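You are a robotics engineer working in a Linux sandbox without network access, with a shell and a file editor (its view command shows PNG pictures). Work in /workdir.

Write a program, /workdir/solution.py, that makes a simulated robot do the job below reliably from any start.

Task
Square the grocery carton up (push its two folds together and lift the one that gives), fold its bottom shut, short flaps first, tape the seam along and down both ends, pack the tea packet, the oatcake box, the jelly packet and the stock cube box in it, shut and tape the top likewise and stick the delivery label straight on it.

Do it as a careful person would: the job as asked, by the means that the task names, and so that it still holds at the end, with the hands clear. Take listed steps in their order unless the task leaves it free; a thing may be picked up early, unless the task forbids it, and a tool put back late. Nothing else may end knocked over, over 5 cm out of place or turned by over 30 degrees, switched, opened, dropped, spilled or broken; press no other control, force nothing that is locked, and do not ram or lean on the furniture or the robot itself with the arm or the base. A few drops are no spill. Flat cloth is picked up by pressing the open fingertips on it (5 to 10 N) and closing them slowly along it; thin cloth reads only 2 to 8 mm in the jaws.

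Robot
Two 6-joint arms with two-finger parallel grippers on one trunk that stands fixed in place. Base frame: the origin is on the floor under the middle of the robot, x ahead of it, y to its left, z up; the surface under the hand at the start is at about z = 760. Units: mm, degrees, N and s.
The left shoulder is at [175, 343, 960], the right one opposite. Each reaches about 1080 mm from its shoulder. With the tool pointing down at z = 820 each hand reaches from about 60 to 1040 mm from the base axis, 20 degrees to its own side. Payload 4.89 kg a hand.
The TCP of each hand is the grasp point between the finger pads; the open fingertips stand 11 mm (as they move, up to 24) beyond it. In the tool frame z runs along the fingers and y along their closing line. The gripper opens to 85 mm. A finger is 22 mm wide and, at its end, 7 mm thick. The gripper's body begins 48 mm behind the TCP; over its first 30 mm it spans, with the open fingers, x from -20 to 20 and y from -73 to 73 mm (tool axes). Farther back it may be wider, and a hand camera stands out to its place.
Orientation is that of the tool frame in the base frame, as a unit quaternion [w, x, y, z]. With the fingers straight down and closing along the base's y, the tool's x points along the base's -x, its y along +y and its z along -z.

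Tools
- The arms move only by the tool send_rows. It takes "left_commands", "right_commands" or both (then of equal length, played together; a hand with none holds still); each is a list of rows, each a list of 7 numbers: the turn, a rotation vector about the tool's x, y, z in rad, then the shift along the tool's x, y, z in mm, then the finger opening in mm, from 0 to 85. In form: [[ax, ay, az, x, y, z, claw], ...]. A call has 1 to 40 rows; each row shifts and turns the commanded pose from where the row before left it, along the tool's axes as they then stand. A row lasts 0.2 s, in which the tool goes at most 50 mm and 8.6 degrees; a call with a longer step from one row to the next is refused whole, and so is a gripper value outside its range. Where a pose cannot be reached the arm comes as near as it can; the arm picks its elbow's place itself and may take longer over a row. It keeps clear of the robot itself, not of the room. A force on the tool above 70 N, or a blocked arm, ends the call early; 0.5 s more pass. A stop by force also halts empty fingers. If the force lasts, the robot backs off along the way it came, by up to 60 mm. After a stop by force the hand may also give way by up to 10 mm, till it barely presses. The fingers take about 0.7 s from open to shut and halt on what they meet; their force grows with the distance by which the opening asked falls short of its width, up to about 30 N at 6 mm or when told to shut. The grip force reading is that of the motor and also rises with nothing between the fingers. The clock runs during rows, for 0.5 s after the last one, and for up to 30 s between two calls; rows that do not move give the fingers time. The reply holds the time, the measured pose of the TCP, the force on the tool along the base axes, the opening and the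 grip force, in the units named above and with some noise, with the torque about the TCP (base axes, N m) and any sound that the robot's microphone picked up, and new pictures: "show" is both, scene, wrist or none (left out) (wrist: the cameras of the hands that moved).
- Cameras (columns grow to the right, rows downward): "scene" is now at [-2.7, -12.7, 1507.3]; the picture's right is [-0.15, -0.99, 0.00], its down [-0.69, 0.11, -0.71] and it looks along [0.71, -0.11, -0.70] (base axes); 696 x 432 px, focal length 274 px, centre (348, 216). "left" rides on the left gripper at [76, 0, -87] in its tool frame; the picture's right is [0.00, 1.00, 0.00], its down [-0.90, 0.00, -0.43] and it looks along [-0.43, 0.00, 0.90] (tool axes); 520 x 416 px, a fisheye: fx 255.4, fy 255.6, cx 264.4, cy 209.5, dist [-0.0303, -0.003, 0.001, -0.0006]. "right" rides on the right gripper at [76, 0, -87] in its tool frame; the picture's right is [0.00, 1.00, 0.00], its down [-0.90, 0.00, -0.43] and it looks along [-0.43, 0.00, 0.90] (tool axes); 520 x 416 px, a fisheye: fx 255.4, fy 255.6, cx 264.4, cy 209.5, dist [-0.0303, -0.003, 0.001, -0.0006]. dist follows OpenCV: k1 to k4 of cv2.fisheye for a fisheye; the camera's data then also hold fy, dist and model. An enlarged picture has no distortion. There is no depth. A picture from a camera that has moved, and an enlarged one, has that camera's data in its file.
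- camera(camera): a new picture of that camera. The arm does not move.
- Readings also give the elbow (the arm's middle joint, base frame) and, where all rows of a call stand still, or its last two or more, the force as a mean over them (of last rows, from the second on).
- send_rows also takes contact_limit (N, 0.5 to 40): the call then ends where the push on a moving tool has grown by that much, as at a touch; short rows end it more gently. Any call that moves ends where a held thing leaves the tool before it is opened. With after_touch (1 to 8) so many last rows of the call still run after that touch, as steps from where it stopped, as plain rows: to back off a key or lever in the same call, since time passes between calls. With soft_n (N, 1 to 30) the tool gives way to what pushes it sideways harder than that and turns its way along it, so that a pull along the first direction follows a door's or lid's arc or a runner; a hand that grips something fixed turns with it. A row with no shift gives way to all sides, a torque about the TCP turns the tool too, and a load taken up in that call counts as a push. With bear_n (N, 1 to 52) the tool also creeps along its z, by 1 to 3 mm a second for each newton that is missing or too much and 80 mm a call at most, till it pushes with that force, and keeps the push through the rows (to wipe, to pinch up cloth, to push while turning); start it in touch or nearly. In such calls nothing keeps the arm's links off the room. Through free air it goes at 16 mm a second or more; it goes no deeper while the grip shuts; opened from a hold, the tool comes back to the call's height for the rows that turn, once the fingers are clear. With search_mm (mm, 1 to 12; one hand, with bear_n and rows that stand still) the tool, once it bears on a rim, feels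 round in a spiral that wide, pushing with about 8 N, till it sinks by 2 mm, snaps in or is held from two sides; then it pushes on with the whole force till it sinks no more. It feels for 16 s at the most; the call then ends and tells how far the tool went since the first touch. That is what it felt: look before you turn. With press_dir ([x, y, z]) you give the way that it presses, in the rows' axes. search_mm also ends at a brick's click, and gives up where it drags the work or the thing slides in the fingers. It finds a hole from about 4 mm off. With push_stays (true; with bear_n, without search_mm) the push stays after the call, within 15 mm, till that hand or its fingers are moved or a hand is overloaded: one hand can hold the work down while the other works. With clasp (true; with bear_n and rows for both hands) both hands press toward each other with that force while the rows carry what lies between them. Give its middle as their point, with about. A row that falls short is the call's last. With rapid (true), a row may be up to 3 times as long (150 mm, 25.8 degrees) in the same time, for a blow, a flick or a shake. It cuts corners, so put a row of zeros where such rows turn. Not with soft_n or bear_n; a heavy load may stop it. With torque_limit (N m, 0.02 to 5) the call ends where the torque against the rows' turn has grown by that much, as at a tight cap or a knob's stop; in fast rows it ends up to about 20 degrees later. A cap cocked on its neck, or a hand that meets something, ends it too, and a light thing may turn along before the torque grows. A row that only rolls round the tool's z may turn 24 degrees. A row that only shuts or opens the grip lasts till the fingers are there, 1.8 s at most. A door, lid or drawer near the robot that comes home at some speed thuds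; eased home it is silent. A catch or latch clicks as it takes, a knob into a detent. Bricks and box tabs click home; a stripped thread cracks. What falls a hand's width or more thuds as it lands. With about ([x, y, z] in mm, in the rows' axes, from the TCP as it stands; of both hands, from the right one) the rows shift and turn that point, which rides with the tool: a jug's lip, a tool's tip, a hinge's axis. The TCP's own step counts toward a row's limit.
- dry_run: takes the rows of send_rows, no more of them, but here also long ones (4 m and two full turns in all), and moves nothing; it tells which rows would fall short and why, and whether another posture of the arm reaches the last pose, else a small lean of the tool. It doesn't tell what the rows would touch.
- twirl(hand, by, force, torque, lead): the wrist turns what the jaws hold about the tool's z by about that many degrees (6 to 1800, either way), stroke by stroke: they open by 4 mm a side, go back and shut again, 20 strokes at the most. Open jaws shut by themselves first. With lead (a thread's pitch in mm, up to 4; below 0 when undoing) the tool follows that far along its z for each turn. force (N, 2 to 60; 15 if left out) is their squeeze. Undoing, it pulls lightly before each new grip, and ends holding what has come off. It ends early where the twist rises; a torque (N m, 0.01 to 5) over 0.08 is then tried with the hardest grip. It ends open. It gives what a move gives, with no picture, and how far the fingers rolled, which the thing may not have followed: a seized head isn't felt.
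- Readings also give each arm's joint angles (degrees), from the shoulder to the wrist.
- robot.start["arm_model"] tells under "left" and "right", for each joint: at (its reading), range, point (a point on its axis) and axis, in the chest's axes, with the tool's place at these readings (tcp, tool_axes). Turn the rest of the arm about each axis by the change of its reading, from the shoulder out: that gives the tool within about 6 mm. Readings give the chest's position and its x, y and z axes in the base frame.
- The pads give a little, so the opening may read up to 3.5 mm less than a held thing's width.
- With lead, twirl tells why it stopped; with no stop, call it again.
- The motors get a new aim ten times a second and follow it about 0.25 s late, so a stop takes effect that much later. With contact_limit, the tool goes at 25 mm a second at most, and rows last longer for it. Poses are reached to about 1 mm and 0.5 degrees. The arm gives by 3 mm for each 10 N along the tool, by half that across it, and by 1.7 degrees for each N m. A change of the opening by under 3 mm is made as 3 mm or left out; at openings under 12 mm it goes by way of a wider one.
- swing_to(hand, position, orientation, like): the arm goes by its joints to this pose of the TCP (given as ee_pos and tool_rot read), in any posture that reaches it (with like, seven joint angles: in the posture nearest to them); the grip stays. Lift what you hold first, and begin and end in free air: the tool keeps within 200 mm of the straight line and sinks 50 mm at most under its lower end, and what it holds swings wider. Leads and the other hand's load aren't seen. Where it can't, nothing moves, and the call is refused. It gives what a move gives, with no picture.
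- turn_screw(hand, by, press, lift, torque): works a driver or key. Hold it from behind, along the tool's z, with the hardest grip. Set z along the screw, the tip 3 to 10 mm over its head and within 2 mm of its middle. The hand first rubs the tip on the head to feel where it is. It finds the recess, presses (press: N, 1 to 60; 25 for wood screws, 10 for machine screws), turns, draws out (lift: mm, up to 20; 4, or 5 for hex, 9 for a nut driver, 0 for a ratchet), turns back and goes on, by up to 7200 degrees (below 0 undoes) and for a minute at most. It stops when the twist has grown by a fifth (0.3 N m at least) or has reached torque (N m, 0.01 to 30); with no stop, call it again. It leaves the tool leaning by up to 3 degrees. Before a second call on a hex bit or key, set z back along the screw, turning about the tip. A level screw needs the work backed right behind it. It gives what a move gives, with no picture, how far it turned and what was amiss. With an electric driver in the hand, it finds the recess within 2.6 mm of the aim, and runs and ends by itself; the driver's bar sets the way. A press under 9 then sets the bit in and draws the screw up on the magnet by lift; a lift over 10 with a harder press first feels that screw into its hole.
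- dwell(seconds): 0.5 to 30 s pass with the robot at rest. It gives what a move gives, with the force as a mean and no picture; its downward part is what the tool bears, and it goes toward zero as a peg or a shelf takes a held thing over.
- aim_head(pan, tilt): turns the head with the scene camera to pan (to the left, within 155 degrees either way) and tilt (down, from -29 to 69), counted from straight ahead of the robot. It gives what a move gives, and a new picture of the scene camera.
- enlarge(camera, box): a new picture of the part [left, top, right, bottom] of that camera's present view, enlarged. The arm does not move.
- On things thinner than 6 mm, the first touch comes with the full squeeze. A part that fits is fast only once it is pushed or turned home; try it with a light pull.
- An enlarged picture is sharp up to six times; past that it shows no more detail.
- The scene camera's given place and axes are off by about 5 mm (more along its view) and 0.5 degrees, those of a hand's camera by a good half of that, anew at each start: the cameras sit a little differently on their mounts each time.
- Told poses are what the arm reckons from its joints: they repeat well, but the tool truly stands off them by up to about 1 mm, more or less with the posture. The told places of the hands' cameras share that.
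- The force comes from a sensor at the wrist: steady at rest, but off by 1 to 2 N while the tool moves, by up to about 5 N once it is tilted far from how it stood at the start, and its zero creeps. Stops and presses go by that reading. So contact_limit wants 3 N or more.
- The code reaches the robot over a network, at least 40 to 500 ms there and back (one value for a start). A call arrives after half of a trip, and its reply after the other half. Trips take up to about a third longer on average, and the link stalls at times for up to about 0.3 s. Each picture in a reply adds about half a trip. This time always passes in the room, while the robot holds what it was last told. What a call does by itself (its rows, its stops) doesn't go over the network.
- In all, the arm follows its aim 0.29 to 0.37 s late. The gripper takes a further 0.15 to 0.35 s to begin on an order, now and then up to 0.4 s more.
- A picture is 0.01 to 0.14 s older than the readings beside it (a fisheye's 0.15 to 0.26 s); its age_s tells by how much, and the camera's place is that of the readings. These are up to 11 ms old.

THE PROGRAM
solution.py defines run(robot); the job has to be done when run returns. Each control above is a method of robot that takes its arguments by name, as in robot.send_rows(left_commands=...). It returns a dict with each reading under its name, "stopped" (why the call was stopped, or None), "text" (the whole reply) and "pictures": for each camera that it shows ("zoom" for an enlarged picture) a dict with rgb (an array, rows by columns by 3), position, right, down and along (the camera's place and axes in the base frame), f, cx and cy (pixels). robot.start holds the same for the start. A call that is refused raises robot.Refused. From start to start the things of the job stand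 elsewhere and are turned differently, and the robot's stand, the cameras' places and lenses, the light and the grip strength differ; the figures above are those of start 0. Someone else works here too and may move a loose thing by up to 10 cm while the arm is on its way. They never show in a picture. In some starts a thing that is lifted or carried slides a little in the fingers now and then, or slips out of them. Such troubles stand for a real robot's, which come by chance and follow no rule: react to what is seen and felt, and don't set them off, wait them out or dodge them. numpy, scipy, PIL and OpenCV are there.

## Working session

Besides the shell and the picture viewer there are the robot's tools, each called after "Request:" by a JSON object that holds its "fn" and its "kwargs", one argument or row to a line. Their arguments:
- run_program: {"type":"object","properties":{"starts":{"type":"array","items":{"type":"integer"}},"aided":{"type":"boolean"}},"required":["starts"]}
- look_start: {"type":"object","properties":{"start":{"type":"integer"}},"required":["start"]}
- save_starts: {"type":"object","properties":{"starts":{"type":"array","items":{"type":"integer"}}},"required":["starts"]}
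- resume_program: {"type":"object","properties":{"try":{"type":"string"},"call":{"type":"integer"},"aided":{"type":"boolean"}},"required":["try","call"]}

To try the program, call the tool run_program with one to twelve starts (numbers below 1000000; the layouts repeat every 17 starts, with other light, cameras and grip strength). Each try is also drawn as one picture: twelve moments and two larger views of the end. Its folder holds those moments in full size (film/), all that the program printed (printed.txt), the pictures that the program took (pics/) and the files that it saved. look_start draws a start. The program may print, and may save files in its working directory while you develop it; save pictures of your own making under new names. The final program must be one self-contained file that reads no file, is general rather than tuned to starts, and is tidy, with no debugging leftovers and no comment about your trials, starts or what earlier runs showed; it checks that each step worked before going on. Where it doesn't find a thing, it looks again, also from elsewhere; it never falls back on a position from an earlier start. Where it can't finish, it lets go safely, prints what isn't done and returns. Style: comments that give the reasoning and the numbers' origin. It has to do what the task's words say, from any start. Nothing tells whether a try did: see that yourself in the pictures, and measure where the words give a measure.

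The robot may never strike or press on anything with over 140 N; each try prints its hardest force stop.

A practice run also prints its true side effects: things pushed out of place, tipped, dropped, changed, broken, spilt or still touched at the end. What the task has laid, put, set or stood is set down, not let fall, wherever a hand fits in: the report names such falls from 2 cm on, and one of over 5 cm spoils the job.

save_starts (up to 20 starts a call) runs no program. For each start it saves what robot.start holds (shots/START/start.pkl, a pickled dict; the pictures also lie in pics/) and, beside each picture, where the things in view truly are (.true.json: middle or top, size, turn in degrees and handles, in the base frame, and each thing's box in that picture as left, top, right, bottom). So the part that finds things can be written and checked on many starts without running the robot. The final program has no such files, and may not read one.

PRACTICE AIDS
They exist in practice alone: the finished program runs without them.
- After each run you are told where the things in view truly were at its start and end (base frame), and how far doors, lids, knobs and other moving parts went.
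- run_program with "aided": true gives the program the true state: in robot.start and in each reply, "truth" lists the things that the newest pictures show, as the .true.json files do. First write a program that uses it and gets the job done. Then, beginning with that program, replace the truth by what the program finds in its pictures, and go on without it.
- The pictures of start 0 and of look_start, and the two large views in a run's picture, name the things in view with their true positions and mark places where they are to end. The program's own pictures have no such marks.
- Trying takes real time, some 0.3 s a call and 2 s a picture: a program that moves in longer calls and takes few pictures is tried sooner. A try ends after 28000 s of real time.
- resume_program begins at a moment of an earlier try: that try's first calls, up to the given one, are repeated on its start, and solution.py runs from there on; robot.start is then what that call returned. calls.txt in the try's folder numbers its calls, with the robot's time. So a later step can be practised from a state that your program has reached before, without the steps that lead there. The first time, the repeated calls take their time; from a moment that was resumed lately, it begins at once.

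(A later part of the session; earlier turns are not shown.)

```bash
cd /workdir/dev; cat job.py
```

```text
# ---------------------------------------------------------------- the job

FINGER = 11.0
GUN_GRIP = vec(-188, 33, 7)
GUN_TO_TOOL = frame((sin(20), 0, -cos(20)), (1, 0, 0))
STACK = {"tea packet": -52.0, "oatcake box": -52.0, "jelly packet": 62.0, "stock cube box": 62.0}
BASE = Spot(0, 0, 0)


class Job(Eyes):
    def steps(self):
        return [("look round", self.survey),
                ("open the carton", self.open_tube),
                ("square the carton", self.overbend),
                ("stand it bottom up", self.stand_bottom_up),
                ("set it", lambda: (self.find_box("bottom", "open"), self.bring_to_work("bottom"))),
                ("fold the bottom flaps", lambda: self.fold_flaps("bottom")),
                ("tape the bottom", lambda: self.tape("bottom")),
                ("turn it upright", self.turn_upright),
                *[("pack the " + name, lambda name=name: self.pack(name)) for name in GOODS],
                ("set it", lambda: (self.find_box("top", "open"), self.bring_to_work("top"))),
                ("fold the top flaps", lambda: self.fold_flaps("top")),
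                ("tape the top", lambda: self.tape("top")),
                ("stick the label on", self.stick_label)]

    def home(self, hand):
        return BASE.tip((SIDE[hand] * 400, 560, 330), -UP, (0, -1, 0), 85)

    def rest(self, *hands):
        away = [h for h in hands if np.linalg.norm(self.aim[h][0] - self.home(h)[0]) > 10]
        if away:
            self.travel(**{h: [self.home(h)] for h in away})

    def survey(self):
        self.travel(**{h: [self.here(h, UP * max(0, 1090 - self.aim[h][0][2])), self.home(h)] for h in HANDS})
        self.find_goods()
        self.find_flat()
        middle = self.carton.at(WIDTH / 2, 0, 0)
        self.work = Spot(min(middle[0] - 45, 748), middle[1] * 0.4 - 10, 28)
        self.near = Spot(self.work.x - 25, self.work.y + 5, 0)

    # ------------------------------------------------------------ squaring

    def open_tube(self):
        row = np.mean([self.carton.local(s.at(0, 0, 0))[0] for s in self.goods.values()])
        lack = row + 85 + 42 + LENGTH / 2
        if lack > 2:
            self.slide_flat(lack)
            self.find_flat()
        c = self.carton

        def stop(u, h=0.0, lean=7.0):
            return c.tip((u - 2 * FINGER * cos(lean), -27, h), (sin(lean), 0, -cos(lean)), (-1, 0, 0), 30, (FINGER, 0))

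        def push(u, h=0.0):
            return c.tip((u, -27, h + 2 * FINGER * sin(25)), (-sin(25), 0, -cos(25)), (-1, 0, 0), 30, (FINGER, 0))

        left, right = -LENGTH / 2 - 6, LENGTH / 2 + WIDTH + 8
        self.travel(left=[stop(left, 200), stop(left, 30)], right=[push(right, 200), push(right, 30)])
        self.settle()
        self.move(left=[stop(left, 18)] * 2, right=[push(right, 18)] * 2)
        for hand in HANDS:
            went = self.touch(hand, -UP * 22, 3)
            if went is None or went < 15.5:
                raise Trouble("a finger did not reach the table beside the carton's fold")
        if self.touch("right", -c.U * 30, 5) is None:
            raise Trouble("the fingers did not find the carton's folds")
        left_at, right_at = self.aim["left"][0] - stop(0)[0], self.aim["right"][0] - push(0)[0]

        def folds(angle):
            shift = min(90.0, WIDTH * (1 - cos(angle)))
            squeeze = np.interp(angle, [12, 30], [9.5, 2])
            lean = np.interp(angle, [20, 50, 95], [7, 12, 30])
            rise = WIDTH * (sin(angle) - sin(2)) + np.interp(angle, [2, 10], [0, 3])
            return (shifted(stop(shift, 0, lean), left_at),
                    shifted(push(shift - squeeze - WIDTH * (1 - cos(angle)), rise), right_at))

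        self.together([folds(2)] * 3)
        for angles in (np.arange(3, 21), np.arange(24, 101, 4)):
            if self.together([folds(a) for a in angles], step=10, contact_limit=20):
                raise Trouble("the carton did not give")
        arc = [self.here("right", WIDTH * (c.U * (cos(a) - cos(100)) + UP * (sin(a) - sin(100)))) for a in range(96, 47, -4)]
        self.move(right=arc, step=12)
        self.move(right=[self.here("right", c.U * 35 - UP * 10)], step=4)
        self.move(left=[self.here("left", -c.U * 10), self.here("left", -c.U * 20 + UP * 200)], right=[self.here("right", c.U * 10), self.here("right", c.U * 10 + UP * 120)])
        self.carton, self.skew = c.moved(u=90 - 6), 35.0

    def slide_flat(self, by):
        c = self.carton
        poses = [c.tip((u, 0, 30), -UP, (0, -1, 0), 60) for u in (-70, 230)]
        self.travel(left=[shifted(poses[0], UP * 150), poses[0]], right=[shifted(poses[1], UP * 150), poses[1]])
        for hand in HANDS:
            if self.touch(hand, -UP * 30, 4, 3) is None:
                raise Trouble("the flat carton is not under the fingers")
        press = -UP * 3
        self.together([[self.here(h, d) for h in HANDS] for d in [press] * 2 + [press + c.U * (by + 1)] * 3 + [c.U * by + UP * 10]], step=6)
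        self.together([[self.here(h, UP * 150) for h in HANDS]])
        self.carton = c.moved(u=by)

    def overbend(self):
        self.find_lying()
        c = self.carton

        def pin(v, h):
            return c.tip((20, v, h), (0, sin(50), -cos(50)), (0, -1, 0), 50, (FINGER, 0))

        def wall(angle, gap=0.0):
            if angle < 90:
                u, h = WIDTH * cos(angle) + BOARD * sin(angle), WIDTH * sin(angle) - 20
            else:
                u, h = 150 * cos(angle) + BOARD * sin(angle), 150 * sin(angle) - BOARD * cos(angle)
            return c.tip((LENGTH / 2 + u + gap, 0, BOARD + h), -UP, (-1, 0, 0), 50, (FINGER, 0))

        end = -WALL / 2 - FLAP
        self.travel(left=[pin(end - 65, 150), pin(end - 30, 12)], right=[shifted(wall(self.skew, 25), UP * 150), wall(self.skew, 25)])
        self.move(left=[pin(end + 9, 12)] * 2)
        if self.touch("left", -UP * 15) is None:
            raise Trouble("the fingers did not find the flap to hold the carton by")
        self.move(left=[self.here("left", -UP * 5)] * 2)
        self.move(right=[wall(a) for a in np.linspace(self.skew, 126, 18)], step=12)
        self.move(right=[wall(a) for a in (130, 134, 138, 140, 140, 140)], step=4)
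        self.move(right=[wall(a) for a in np.linspace(130, 56, 16)], step=12)
        self.move(left=[self.here("left", UP * 25), self.here("left", UP * 40 - c.V * 80), self.here("left", UP * 250 - c.V * 80)],
                  right=[self.here("right", c.U * 20), self.here("right", c.U * 40 + UP * 80), self.here("right", c.U * 40 + UP * 160)])
        self.skew = 82.0

    # ------------------------------------------------------------ turning it over

    def carry(self, hold, start, goal, tip):
        """Lift the carton, tip its near side up by `tip` degrees on the way to the goal, and lower it till it stands."""
        (a, low_a), (b, low_b) = start, goal

        def between(t, clear):
            spot = Spot(a.x + (b.x - a.x) * t, a.y + (b.y - a.y) * t, a.heading + (b.heading - a.heading) * t)
            corner = low_a * cos(tip * t) + low_b * sin(tip * t)
            return hold(spot.at(0, 0, corner + clear), spot.axes @ turn((1, 0, 0), -tip * t))

        clear = 22 if tip else 12
        self.together([between(0, clear)], step=6)
        self.together([between(t, clear) for t in np.linspace(0, 1, 19 if tip else 9)[1:]] + [between(1, 10)] * 3, step=15)
        if not self.together([between(1, -8)], step=2, contact_limit=4):
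            raise Trouble("the carton did not come to stand on the table")
        self.carton = b

    def stand_bottom_up(self):
        self.find_lying()
        c, skew = self.carton, self.skew

        def pinch(middle, axes, skew=90.0, back=0.0, opening=0.0):
            along, out = vec(cos(skew), 0, sin(skew)), vec(sin(skew), 0, -cos(skew))
            R = axes @ frame(vec(0, cos(11), 0) - along * sin(11), -along)
            return [(middle + axes @ (SIDE[h] * (vec(LENGTH / 2, 0, 0) + out * BOARD / 2) + along * 22 - vec(0, 122 + back, 0)), R, opening)
                    for h in HANDS]

        middle = c.at(WIDTH / 2 * cos(skew), 0, BOARD + WIDTH / 2 * sin(skew))
        before = pinch(middle, c.axes, skew, 50, 44)
        above = [(p + UP * 150, turn(c.U, -35) @ R, o) for p, R, o in before]
        self.travel(left=[above[0], before[0]], right=[above[1], before[1]])
        self.settle()
        if self.together([pinch(middle, c.axes, skew, 0, 44)], step=5, contact_limit=8):
            raise Trouble("a finger met the edge of a flap")
        self.grip(left=0, right=0)
        if not all(1.5 < self.width(h) < 6 for h in HANDS):
            raise Trouble("a short flap is not between the fingers")
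        self.carries = dict.fromkeys(HANDS, "carton")
        self.together([pinch(middle + UP * 12, c.axes, skew), pinch(middle + UP * 22, c.axes)], step=5)
        self.carry(pinch, (Spot(*middle[:2], c.heading), FLANK), (self.near, MIDDLE["bottom"]), 90)
        self.carries = dict.fromkeys(HANDS)
        self.grip(left=40, right=40)
        self.together([[self.here(h, UP * 55) for h in HANDS]])
        self.rest(*HANDS)

    def clasp_and_carry(self, start, goal, tip):
        c, height = start
        slant = 78 if tip else 15

        def clasp(middle, axes, reach):
            poses = []
            for hand in HANDS:
                out = vec(SIDE[hand], 0, 0)
                R = axes @ frame(vec(0, sin(slant), -cos(slant)) * cos(30) - out * sin(30), out)
                poses.append((middle + axes @ out * reach - R @ vec(-FINGER, 0, tip_reach(70)), R, 70))
            return poses

        def over(poses, c):
            return [(c.at(SIDE[h] * (END + 70), -50, 290), c.axes @ frame((-SIDE[h] * 0.4, 0.4, -1), (SIDE[h], 0, 0)), 70) for h in HANDS]

        middle = c.at(0, 0, height)
        beside = clasp(middle, c.axes, END + 15)
        apart = [shifted(pose, SIDE[h] * c.U * 30 + UP * 70) for h, pose in zip(HANDS, beside)]
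        above = over(beside, c)
        self.travel(left=[above[0], apart[0], beside[0]], right=[above[1], apart[1], beside[1]])
        self.settle()
        if not self.together([clasp(middle, c.axes, END - 8)], step=2, contact_limit=4):
            raise Trouble("the carton is not between the hands")
        closed = (self.aim["right"][0] - beside[1][0] - self.aim["left"][0] + beside[0][0]) @ c.U
        reach = END + 15 + closed / 2 - 2.5
        self.together([clasp(middle, c.axes, reach)] * 3, step=2)
        self.carry(lambda at, axes: clasp(at, axes, reach), start, goal, tip)
        c = self.carton
        self.together([[self.here(h, SIDE[h] * c.U * 15) for h in HANDS]] * 2, step=5)
        self.together([[self.here(h, SIDE[h] * c.U * 25 + UP * 60) for h in HANDS], over(None, c)])

    def bring_to_work(self, end):
        self.clasp_and_carry((self.carton, MIDDLE[end]), (self.work, MIDDLE[end]), 0)

    def turn_upright(self):
        self.find_box("bottom", "shut")
        self.clasp_and_carry((self.carton, MIDDLE["bottom"]), (self.near, MIDDLE["bottom"]), 0)
        self.clasp_and_carry((self.near, MIDDLE["bottom"]), (self.near, FLANK), 90)
        self.clasp_and_carry((self.near, FLANK), (self.near, MIDDLE["top"]), 90)

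    # ------------------------------------------------------------ folding

    def fold_flaps(self, end):
        self.find_box(end, "open")
        c, rim = self.carton, MIDDLE[end] + WALL / 2

        def against(out, aside, angle, far, along, camera, opening=0.0, gap=0.0):
            """A fingertip on the outer face of the flap on the side `out`, `far` from its crease."""
            out, R = vec(*out, 0), frame(along, camera)
            crease = out * (vec(END, FLANK, 0) - BOARD / 2) + np.abs(np.cross(out, UP)) * aside + UP * (rim - BOARD * abs(out[0]))
            up, normal = UP * cos(angle) - out * sin(angle), out * cos(angle) + UP * sin(angle)
            half = BOARD if opening else 2 * BOARD
            clear = BOARD / 2 + gap + FINGER * abs(normal @ R[:, 0]) + half * abs(normal @ R[:, 1])
            finger = (opening / 2 + BOARD) * np.sign(out @ R[:, 1]) if opening else 0.0
            return c.tip(crease + up * far + normal * clear, along, camera, opening, (0, finger))

        def crease(angle, gap=0.0):
            return [against((s, 0), 0, angle, 66, (-s * sin(20), 0, -cos(20)), (s, 0, 0), 60, gap) for s in (-1, 1)]

        def shorts(angle, gap=0.0):
            lead = np.interp(angle, [35, 65], [35, 95])
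            return (against((-1, 0), 40, lead, 58, (sin(30), 0, -cos(30)), (0, 1, 0), gap=gap),
                    against((1, 0), -48, angle, np.interp(angle, [60, 90], [68, 75.75]), (0, -sin(10), -cos(10)), (0, -1, 0), 85, gap))

        def pinch(angle, back=0.0, opening=0.0):
            up = vec(0, -sin(angle), cos(angle))
            R = c.axes @ frame(vec(cos(25), 0, 0) - up * sin(25), -up)
            return c.at(*(vec(-106 - back, FLANK - BOARD / 2, rim) + up * 62)), R, opening

        def long(hand, angle, gap=0.0):
            side = SIDE[hand]
            return against((0, -side), side * 55, angle, np.interp(angle, [0, 60], [74, 58]), (-side * sin(30), 0, -cos(30)), (0, -1, 0), gap=gap)

        left, right = crease(0, 15)
        self.travel(left=[shifted(left, UP * 60), left], right=[shifted(right, UP * 60), right])
        self.settle()
        deepest = 98
        if self.together([crease(a) for a in [*np.linspace(0, deepest, 26), deepest]], step=6, contact_limit=16):
            raise Trouble("the short flaps jammed")
        self.together([crease(a) for a in np.linspace(deepest, 35, 9)], step=12)
        self.together([[self.here(h, UP * 75 + SIDE[h] * c.U * 15) for h in HANDS]])
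        left, right = shorts(35)
        self.travel(left=[shifted(left, UP * 60), left], right=[shifted(right, UP * 60), right])
        self.settle()
        if self.together([shorts(a) for a in np.linspace(35, 92, 20)], step=5, contact_limit=16):
            raise Trouble("the short flaps jammed")
        self.move(left=[self.here("left", UP * 20), self.here("left", UP * 115 - c.U * 50)], step=20)
        self.travel(left=[shifted(pinch(0, 60, 36), UP * 30), pinch(0, 60, 36)])
        self.move(left=[pinch(0, 0, 36)], step=10)
        self.grip(left=0)
        if not 1.5 < self.width("left") < 6:
            raise Trouble("the long flap is not between the fingers")
        self.move(left=[pinch(a) for a in range(0, 57, 4)])
        self.move(right=[self.here("right", UP * 20), self.here("right", UP * 120 + c.U * 20)], step=20)

        def press_down(hand, since):
            outside = long(hand, since, 15)
            self.travel(**{hand: [shifted(outside, UP * 50), outside]})
            if self.move(**{hand: [long(hand, a) for a in np.linspace(since, 97, 17)]}, step=5, contact_limit=18):
                raise Trouble("a long flap jammed")

        press_down("right", 0)
        self.move(left=[pinch(a) for a in range(56, 24, -4)])
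        self.grip(left=30)
        self.move(left=[pinch(27, 60, 30), shifted(pinch(27, 60, 30), UP * 70)], step=20)
        press_down("left", 24)
        self.together([[long(h, a) for h in HANDS] for a in np.arange(90, 29, -10)], step=12)
        self.together([[self.here(h, UP * 60 + SIDE[h] * c.U * 80) for h in HANDS]])

    # ------------------------------------------------------------ taping

    def gun_pose(self, place, axes):
        offset, tilt = self.gun_in_hand
        R = axes @ tilt.T
        return place - R @ offset, R, 0.0

    def take_gun(self):
        self.find_gun()
        gun = self.gun
        axes = np.column_stack([gun.V, -gun.U, UP])
        place, R = gun.at(0, 0, GUN_HEIGHT) + axes @ GUN_GRIP, axes @ GUN_TO_TOOL
        R = turn(UP, max(0.0, self.arm["right"].posture((place, R))[5] % 360 - 171)) @ R
        self.travel(right=[(place + UP * 200, R, 44), (place + UP * 45, R, 44)])
        self.settle(["right"])
        if self.move(right=[(place, R, 44)], step=5, contact_limit=8):
            raise Trouble("the fingers met the tape gun")
        self.grip(right=0)
        if not 17 < self.width("right") < 26:
            raise Trouble("the tape gun's handle is not between the fingers")
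        self.carries["right"] = "tape gun"
        self.gun_in_hand = -GUN_TO_TOOL.T @ GUN_GRIP, GUN_TO_TOOL.T
        axes = R @ GUN_TO_TOOL.T
        self.gun_rest = place - axes @ GUN_GRIP, axes
        self.move(right=[self.here("right", UP * 30)], step=6)
        self.move(right=[self.here("right", UP * 270)], step=25)

    def return_gun(self):
        place, axes = self.gun_rest
        self.travel(right=[self.gun_pose(place + UP * 300, axes)])
        self.measure_gun()
        self.travel(right=[self.gun_pose(place + UP * 20, axes)], step=25)
        if self.touch("right", -UP * 30, 7) is None:
            raise Trouble("the tape gun did not come to lie on the table")
        self.carries["right"] = None
        self.grip(right=44)
        self.move(right=[self.here("right", UP * 250)])

    def tape(self, end):
        self.find_box(end, "ajar")
        c, top = self.carton, MIDDLE[end] + WALL / 2 + BOARD / 2
        self.rest("left")
        self.take_gun()

        def gun(u, h, tilt):
            nose = c.U * sin(tilt) - UP * cos(tilt)
            return self.gun_pose(c.at(u, 0, h), np.column_stack([nose, np.cross(nose, c.V), -c.V]))

        def hold(h):
            return c.tip((-85, 0, h), (sin(25), 0, -cos(25)), (-1, 0, 0), 66, (FINGER, 0))

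        wall, low, first = END + ROLLER, top - 47, -40
        self.travel(right=[gun(wall + 40, top + 90, first), gun(wall + 12, low, first)], step=30)
        self.measure_gun()
        self.travel(left=[hold(top + 110), hold(top + 65)])
        self.move(left=[hold(top - 9)] * 2, step=6)
        self.move(right=[gun(wall + 5, low, first)], step=4)
        self.heard = ""
        self.tare("right")
        right = wall + 5 - self.bear("right", -c.U, 6.5)
        right -= self.stroke("right", UP * (top - 3 - low), -c.U, 6.5, 20)
        corner = [(ROLLER + np.interp(a, [0, 30], [0, 4]), a) for a in range(0, 91, 10)]
        self.move(right=[gun(right - ROLLER + r * cos(a), top + r * sin(a), first * (1 - a / 90)) for r, a in corner], step=4)
        self.move(right=[gun(114, top + ROLLER + 3, 0)], step=4)
        self.tare("right")
        deck = top + ROLLER + 3 - self.bear("right", -UP, 8)
        deck -= self.stroke("right", -c.U * 104, -UP, 8, 60)
        self.move(left=[self.here("left", UP * 30), self.here("left", UP * 60 - c.U * 60)], step=15)
        aside = c.tip((-80, 58, top + 25), (0.8, -0.9, -1), UP, 0)
        wait = shifted(aside, c.V * 40 + UP * 60 - c.U * 120)
        self.travel(left=[shifted(self.home("left"), UP * 60)])
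        deck -= self.stroke("right", -c.U * 124, -UP, 8, 70)
        self.move(right=[gun(-114, deck, t) for t in range(0, 53, 4)])
        self.travel(left=[wait, aside])
        self.tare("left")
        self.bear("left", -UP, 26, 40)
        corner = [(ROLLER + 4, a) for a in range(10, 91, 10)]
        self.move(right=[gun(-END - r * sin(a), top + r * cos(a), 52 + a / 5) for r, a in corner] + [gun(-wall - 4, top - 6, 70)], step=4)
        self.tare("right")
        self.bear("right", c.U, 7, 16)
        self.stroke("right", -UP * (top - 6 - low), c.U, 7, 14)
        self.move(right=[gun(-wall - 20, low, 70), gun(-wall - 115, low + 10, 70)], step=10)
        self.move(left=[self.here("left", UP * 25)], right=[gun(-wall - 40, low + 10, 70)], step=10)
        self.travel(left=[wait, shifted(self.home("left"), UP * 60)])
        self.travel(right=[gun(-wall - 40, top + 60, 40), gun(0, top + 60, 0), gun(wall + 40, top + 90, first)])
        self.return_gun()

    # ------------------------------------------------------------ packing

    def pack(self, name):
        self.find_box("top", "open")
        self.rest("left")
        c, (_, wide, high), u = self.carton, GOODS[name], STACK[name]
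        inward = -np.sign(u)
        self.find_good(name)
        good = self.goods[name]
        depth, offset = min(19.0, high - 12.0), 12.0 * inward
        above = good.tip((offset, 0, 4 + high + 25), -UP, (inward, 0, 0), wide + 18)
        self.travel(left=[shifted(above, UP * 25 - good.V * 25), above])
        if self.touch("left", -UP * (25 + depth), 8, 5) is not None:
            raise Trouble("the fingers met the " + name)
        self.grip(left=wide - 4)
        self.carries["left"] = name
        self.move(left=[self.here("left", UP * 15), self.here("left", UP * 45 - good.V * 10)], step=10)
        floor = 2 * BOARD + sum(GOODS[n][2] for n in self.packed if STACK[n] == u)
        over = c.tip((u + offset, 0, MIDDLE["top"] + WALL / 2 + FLAP + 18 + high - depth), -UP, (inward, 0, 0), wide - 4)
        risen = vec(min(good.x, self.work.x), good.y, over[0][2]), above[1]
        self.travel(left=[risen, over], step=30)
        down = over[0][2] - tip_reach(wide) - (TABLE + floor + high - depth)
        went = self.touch("left", -UP * (down + 8), 4, 5)
        if went is None or went < down - 8:
            raise Trouble("the %s did not go down into the carton" % name)
        self.carries["left"] = None
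        self.grip(left=wide + 12)
        self.move(left=[(over[0], over[1])], step=25)
        self.packed.append(name)
        self.rest("left")

    def stick_label(self):
        pass
```

```bash
cd /workdir/dev; cat sight.py
```

```text
# ---------------------------------------------------------------- finding things in a picture

# Hue (middle and half width, degrees), then the ranges of saturation and brightness. They are wide, since light
# and colour cast vary: colour only tells things apart, edges place them.
COLOURS = {"board": (33, 16, (0.28, 0.9), (0.1, 1)),
           "red": (2, 14, (0.4, 1), (0.25, 1)),
           "tape": (38, 12, (0.55, 1), (0.25, 1)),
           "blue": (212, 25, (0.25, 1), (0.2, 1)),
           "white": (0, 180, (0, 0.25), (0.5, 1)),
           "dark": (0, 180, (0, 0.35), (0, 0.5)),
           "tea packet": (125, 35, (0.25, 1), (0.2, 1)),
           "oatcake box": (32, 11, (0.4, 1), (0.4, 1)),
           "jelly packet": (4, 13, (0.45, 1), (0.35, 1)),
           "stock cube box": (52, 11, (0.22, 0.8), (0.55, 1))}
DIRECTIONS = 12


def line(a, b, count=12):
    """Marks along an edge: rows of place, direction and kind (-1 for an edge, else the number of a colour)."""
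    a, b = vec(*a), vec(*b)
    return np.array([[*(a + (b - a) * (i + 0.5) / count), *unit(b - a), -1] for i in range(count)])


def outline(u0, u1, v0, v1, h, count=12):
    corners = [(u0, v0, h), (u1, v0, h), (u1, v1, h), (u0, v1, h)]
    return np.vstack([line(corners[i - 1], corners[i], count) for i in range(4)])


def circle(u, v, h, radius, count=24):
    return np.array([[u + radius * cos(a), v + radius * sin(a), h, -sin(a), cos(a), 0, -1] for a in np.arange(count) * 360 / count])


def painted(colour, marks):
    """The same marks, asking for a colour there and not for an edge."""
    return np.column_stack([marks[:, :6], np.full(len(marks), list(COLOURS).index(colour))])


def likeness(hsv, colour):
    hue, spread, *ranges = COLOURS[colour]
    like = np.clip((spread + 4 - np.abs((hsv[..., 0] - hue + 180) % 360 - 180)) / 8, 0, 1) if spread < 180 else 1.0
    for channel, (low, high) in zip((1, 2), ranges):
        like = like * np.clip(1 + np.minimum(hsv[..., channel] - low, high - hsv[..., channel]) / 0.08, 0, 1)
    return like


class Photo:
    """A hand camera's picture with its fisheye model."""

    FINGERS, CIRCLE = 240, 255  # open fingers hide the rows below this; the lens's image ends at this radius (px)

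    def __init__(self, picture, offset):
        self.rgb, self.lens = picture["rgb"], picture["dist"]
        self.eye = np.array(picture["position"], float) + offset
        self.axes = np.column_stack([picture["right"], picture["down"], picture["along"]])
        self.centre, self.focal = vec(picture["cx"], picture["cy"]), vec(picture["f"], picture["fy"])

    def pixels(self, points):
        ray = (points - self.eye) @ self.axes
        aside = np.hypot(ray[..., 0], ray[..., 1]) + 1e-9
        angle = np.arctan2(aside, ray[..., 2])
        bent = angle * np.polyval([*self.lens[::-1], 1], angle ** 2)
        return self.centre + self.focal * ray[..., :2] * (bent / aside)[..., None]

    def sample(self, points):
        """The colours at an array of points, and which of them are in clear view."""
        at = self.pixels(points).astype(np.float32)
        seen = (at[..., 1] > 2) & (at[..., 1] < self.FINGERS) & (np.linalg.norm(at - self.centre, axis=-1) < self.CIRCLE)
        return cv2.remap(self.rgb.astype(np.float32) / 255, at, None, cv2.INTER_LINEAR, borderMode=cv2.BORDER_REPLICATE), seen


class Plan:
    """A photo redrawn as if the camera looked straight down, where moving a thing on the table only shifts its marks.

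    It holds one map for each direction of an edge and one for each colour, all from 0 to 1.
    """

    FOCAL, HALF, UNSEEN = 330.0, 400, 0.3

    def __init__(self, photo):
        self.eye = photo.eye
        x, y = np.meshgrid(*[np.arange(-self.HALF, self.HALF + 1) / self.FOCAL] * 2)
        rgb, seen = photo.sample(self.eye + np.dstack([x, y, -np.ones_like(x)]))
        self.seen = cv2.erode(seen.astype(np.uint8), np.ones((7, 7)), borderValue=0) > 0
        # Shade changes lightness but hardly the tint, so the tint counts double.
        lab = cv2.cvtColor(rgb, cv2.COLOR_RGB2Lab) * np.float32([1, 2, 2])
        x, y = np.meshgrid(*[np.arange(-9.0, 10)] * 2)
        maps = []
        for angle in np.arange(DIRECTIONS) * 180 / DIRECTIONS:
            along, across = x * cos(angle) + y * sin(angle), y * cos(angle) - x * sin(angle)
            kernel = across * np.exp(-(along / 4) ** 2 / 2 - (across / 1.3) ** 2 / 2)
            step = np.linalg.norm(cv2.filter2D(lab, -1, kernel * 2 / np.abs(kernel).sum()), axis=2)
            # A faint edge (a step of 6) counts half as much as the strongest, so that no single one decides.
            maps.append(step / (step + 6))
        hsv = cv2.cvtColor(cv2.GaussianBlur(rgb, (0, 0), 1.5), cv2.COLOR_RGB2HSV)
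        maps += [likeness(hsv, colour) for colour in COLOURS]
        self.sharp = np.where(self.seen, np.array(maps, np.float32), np.float32(self.UNSEEN))
        self.broad = np.array([cv2.dilate(m, np.ones((5, 5))) for m in self.sharp[:DIRECTIONS]] + list(self.sharp[DIRECTIONS:]))

    def lookup(self, marks, spot, shifts):
        """Map, row and column of each mark, for each shift of the spot along the base's x and y."""
        ray = spot.at(0, 0, 0) + marks[:, :3] @ spot.axes.T - self.eye
        way = marks[:, 3:6] @ spot.axes.T
        scale = self.FOCAL / np.maximum(-ray[:, 2], 20)
        flat = way[:, :2] + ray[:, :2] * (way[:, 2] * scale / self.FOCAL)[:, None]
        direction = np.rint(np.arctan2(flat[:, 1], flat[:, 0]) / math.pi * DIRECTIONS).astype(int) % DIRECTIONS
        column, row = (np.clip(np.rint((ray[:, i] + shifts[:, None]) * scale).astype(int) + self.HALF, 0, 2 * self.HALF) for i in (0, 1))
        return np.where(marks[:, 6] < 0, direction, DIRECTIONS + marks[:, 6].astype(int)), row[:, None], column[None]

    def search(self, maps, parts, guess, reach, step, swing, spin):
        """The best place on a grid for each heading, best first. Each part of a thing takes the shape that suits it best."""
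        shifts, found = np.arange(-math.ceil(reach / step), math.ceil(reach / step) + 1) * step, []
        for by in np.arange(-math.ceil(swing / spin), math.ceil(swing / spin) + 1) * spin:
            spot = guess.moved(by=by)
            scores = [np.array([maps[self.lookup(marks, spot, shifts)].sum(-1) for marks in part.values()]) for part in parts]
            total = sum(score.max(0) for score in scores)
            row, column = np.unravel_index(total.argmax(), total.shape)
            shapes = [list(part)[score[:, row, column].argmax()] for part, score in zip(parts, scores)]
            found.append((total.max(), Spot(spot.x + shifts[column], spot.y + shifts[row], spot.heading), shapes))
        return sorted(found, key=lambda f: -f[0])

    def fit(self, parts, guess, reach, swing):
        """Where a thing (a list of parts, each a dict of shapes) lies near a guess: its spot, its parts' shapes, and
        how well its edges and its colours show there."""
        marks = np.vstack([next(iter(part.values())) for part in parts])
        # The first grid is as coarse as the broad maps allow: five pixels, also at the thing's far corners.
        step = 5 * (self.eye[2] - TABLE - marks[:, 2].max()) / self.FOCAL
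        spin = math.degrees(1.5 * step / np.abs(marks[:, :2]).max())
        few = [dict(list(part.items())[::2 if len(part) > 2 else 1]) for part in parts]
        rough = self.search(self.broad, few, guess, reach, step, swing, spin)[:4]
        best = max((self.search(self.sharp, parts, f[1], 1.5 * step, step / 4, spin, spin / 3)[0] for f in rough), key=lambda f: f[0])
        _, spot, shapes = self.search(self.sharp, parts, best[1], step / 3, step / 12, spin / 3, spin / 12)[0]
        marks = np.vstack([part[shape] for part, shape in zip(parts, shapes)])
        index = self.lookup(marks, spot, np.zeros(1))
        value, seen, edge = self.sharp[index].ravel(), self.seen[index[1:]].ravel(), marks[:, 6] < 0
        if min(seen[edge].mean(), seen[~edge].mean()) < 0.5:
            return spot, shapes, 0.0, 0.0
        return spot, shapes, float(value[edge & seen].mean()), float(value[~edge & seen].mean())


# ---------------------------------------------------------------- what the things look like from above

def lying_carton(skews):
    """The open-ended tube on its front wall, with its end walls at one of these angles; 2 degrees is flat."""
    def shape(skew):
        left, high, far = WIDTH * cos(skew) - LENGTH / 2, WIDTH * sin(skew) + 2 * BOARD, WALL / 2 + FLAP
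        foot, right = -LENGTH / 2 - BOARD * sin(skew), left + LENGTH
        marks = [line((right - 1, -far, high), (right - 1, far, high), 20), line((foot, -far, BOARD), (foot, far, BOARD), 20),
                 painted("board", outline(left + 12, right - 12, 12 - far, far - 12, high, 6))]
        for s in (-1, 1):
            marks += [line((left, s * far, high), (right, s * far, high), 16),
                      line((foot, s * (far - 2), 2 * BOARD), (left, s * (far - 2), high), 8),
                      line((left, s * WALL / 2, high), (left, s * far, high), 5)]
        return np.vstack(marks)

    return [{skew: shape(skew) for skew in skews}]


def open_carton(end):
    """The carton with the four flaps of this end standing up: both borders of each flap's edge."""
    rim, u, v = RIM[end] + FLAP, LENGTH / 2, WIDTH / 2
    marks = [painted("board", outline(-u, u, -v, v, rim - 25, 6))]
    for s in (-1, 1):
        for k in (0, BOARD):
            marks += [line((-u, s * (v + k), rim), (u, s * (v + k), rim), 16),
                      line((s * (u + k), -v, rim - BOARD), (s * (u + k), v, rim - BOARD))]
    return [{0: np.vstack(marks)}]


def ajar_carton(end):
    """The carton with its two long flaps sprung back part of the way; 0 degrees is upright, 90 shut."""
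    across = vec(LENGTH / 2 - 2, 0, 0)

    def flap(s, angle):
        up, out = vec(0, -s * sin(angle), cos(angle)), vec(0, s * cos(angle), sin(angle)) * BOARD
        crease = vec(0, s * (FLANK - BOARD / 2), RIM[end]) + out / 2
        tip, face = crease + up * FLAP, crease + up * 60
        return np.vstack([line(tip - across, tip + across), line(tip - out - across, tip - out + across),
                          line(crease - across, crease + across, 16), *[line(crease + k * across, tip + k * across, 10) for k in (-1, 1)],
                          painted("board", line(face - across * 0.8, face + across * 0.8, 8))])

    return [{angle: flap(s, angle) for angle in np.arange(24, 76, 1.5)} for s in (-1, 1)]


def shut_carton(end):
    """The closed end, with the two borders of the tape or with the bare seam."""
    top = RIM[end] + BOARD / 2
    body = np.vstack([outline(1.5 - END, END - 1.5, -FLANK, FLANK, top, 16), painted("board", outline(-105, 105, -70, 70, top, 6))])
    return [{0: body}, {v: np.vstack([line((-END, s * v, top), (END, s * v, top)) for s in (-1, 1)]) for v in (TAPE / 2, 1.5)}]


def carton_on_side():
    """The carton on its side, the open top towards the robot: a wall and its flap face up."""
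    u, near, far, top = LENGTH / 2, -WALL / 2 - FLAP, WALL / 2 + BOARD / 2, 2 * FLANK
    return [{0: np.vstack([outline(-u - 1, u + 1, near, far, top, 16), painted("board", outline(12 - u, u - 12, near + 12, far - 12, top, 6))])}]


def packet(name, floor):
    """One of the goods, face up: a coloured top with a white name panel."""
    long, wide, high = GOODS[name]
    u, v, h = long / 2, wide / 2, floor + high
    return [{0: np.vstack([outline(-u, u, -v, v, h, 10), outline(-0.92 * u, 0.92 * u, -0.33 * v, 0.74 * v, h, 6),
                           *[painted(name, line((-0.9 * u, k * v, h), (0.9 * u, k * v, h), 8)) for k in (-0.88, -0.42, 0.87)],
                           *[painted("white", line((-0.8 * u, k * v, h), (0.8 * u, k * v, h), 4)) for k in (-0.2, 0.62)]])}]


def tape_gun():
    """The gun on its side, about the middle of its handle: a red hub in the roll of tape, and the red handle."""
    u, v, h = HANDLE[1] - HUB[1], HUB[0] - HANDLE[0], GUN_HEIGHT + HUB[2]
    top = GUN_HEIGHT + HANDLE[2]
    return [{0: np.vstack([circle(u, v, h, HUB_RADIUS), circle(u, v, h, ROLL_RADIUS), painted("red", circle(u, v, h, 28, 10)),
                           painted("tape", circle(u, v, h, 46, 10)), painted("red", line((0, -55, top), (0, 55, top))),
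                           *[line((k, -60, top - 3), (k, 60, top - 3), 14) for k in (-10.5, 10.5)]])}]


def label(h, slopes=((0, 0),)):
    """The label, its blue heading towards +v and its other end at the height h.

    Held by that end, it starts at a slope and sags by a further angle, as a beam does under its own weight.
    """
    def shape(slope, sag):
        u, part = LABEL[0] / 2, np.arange(0.5, LABEL[1]) / LABEL[1]
        angles = np.radians(slope + sag * (1 - (1 - part) ** 3))
        spine = np.cumsum(np.column_stack([0 * part, np.cos(angles), -np.sin(angles)]), axis=0) + vec(0, -LABEL[1] / 2, h)

        def at(across, along):
            return spine[along] + vec(across, 0, 0)

        return np.vstack([*[line(at(-u, k), at(u, k), 10) for k in (0, 90, -1)],
                          *[line(at(s * u, k), at(s * u, k + 28), 4) for s in (-1, 1) for k in range(0, 85, 28)],
                          *[painted("blue", line(at(-u, k), at(u, k), 6)) for k in (94, 109)],
                          *[painted("white", line(at(k, 30), at(k, 85), 6)) for k in (3 - u, u - 3)]])

    return [{slope: shape(*slope) for slope in slopes}]
```

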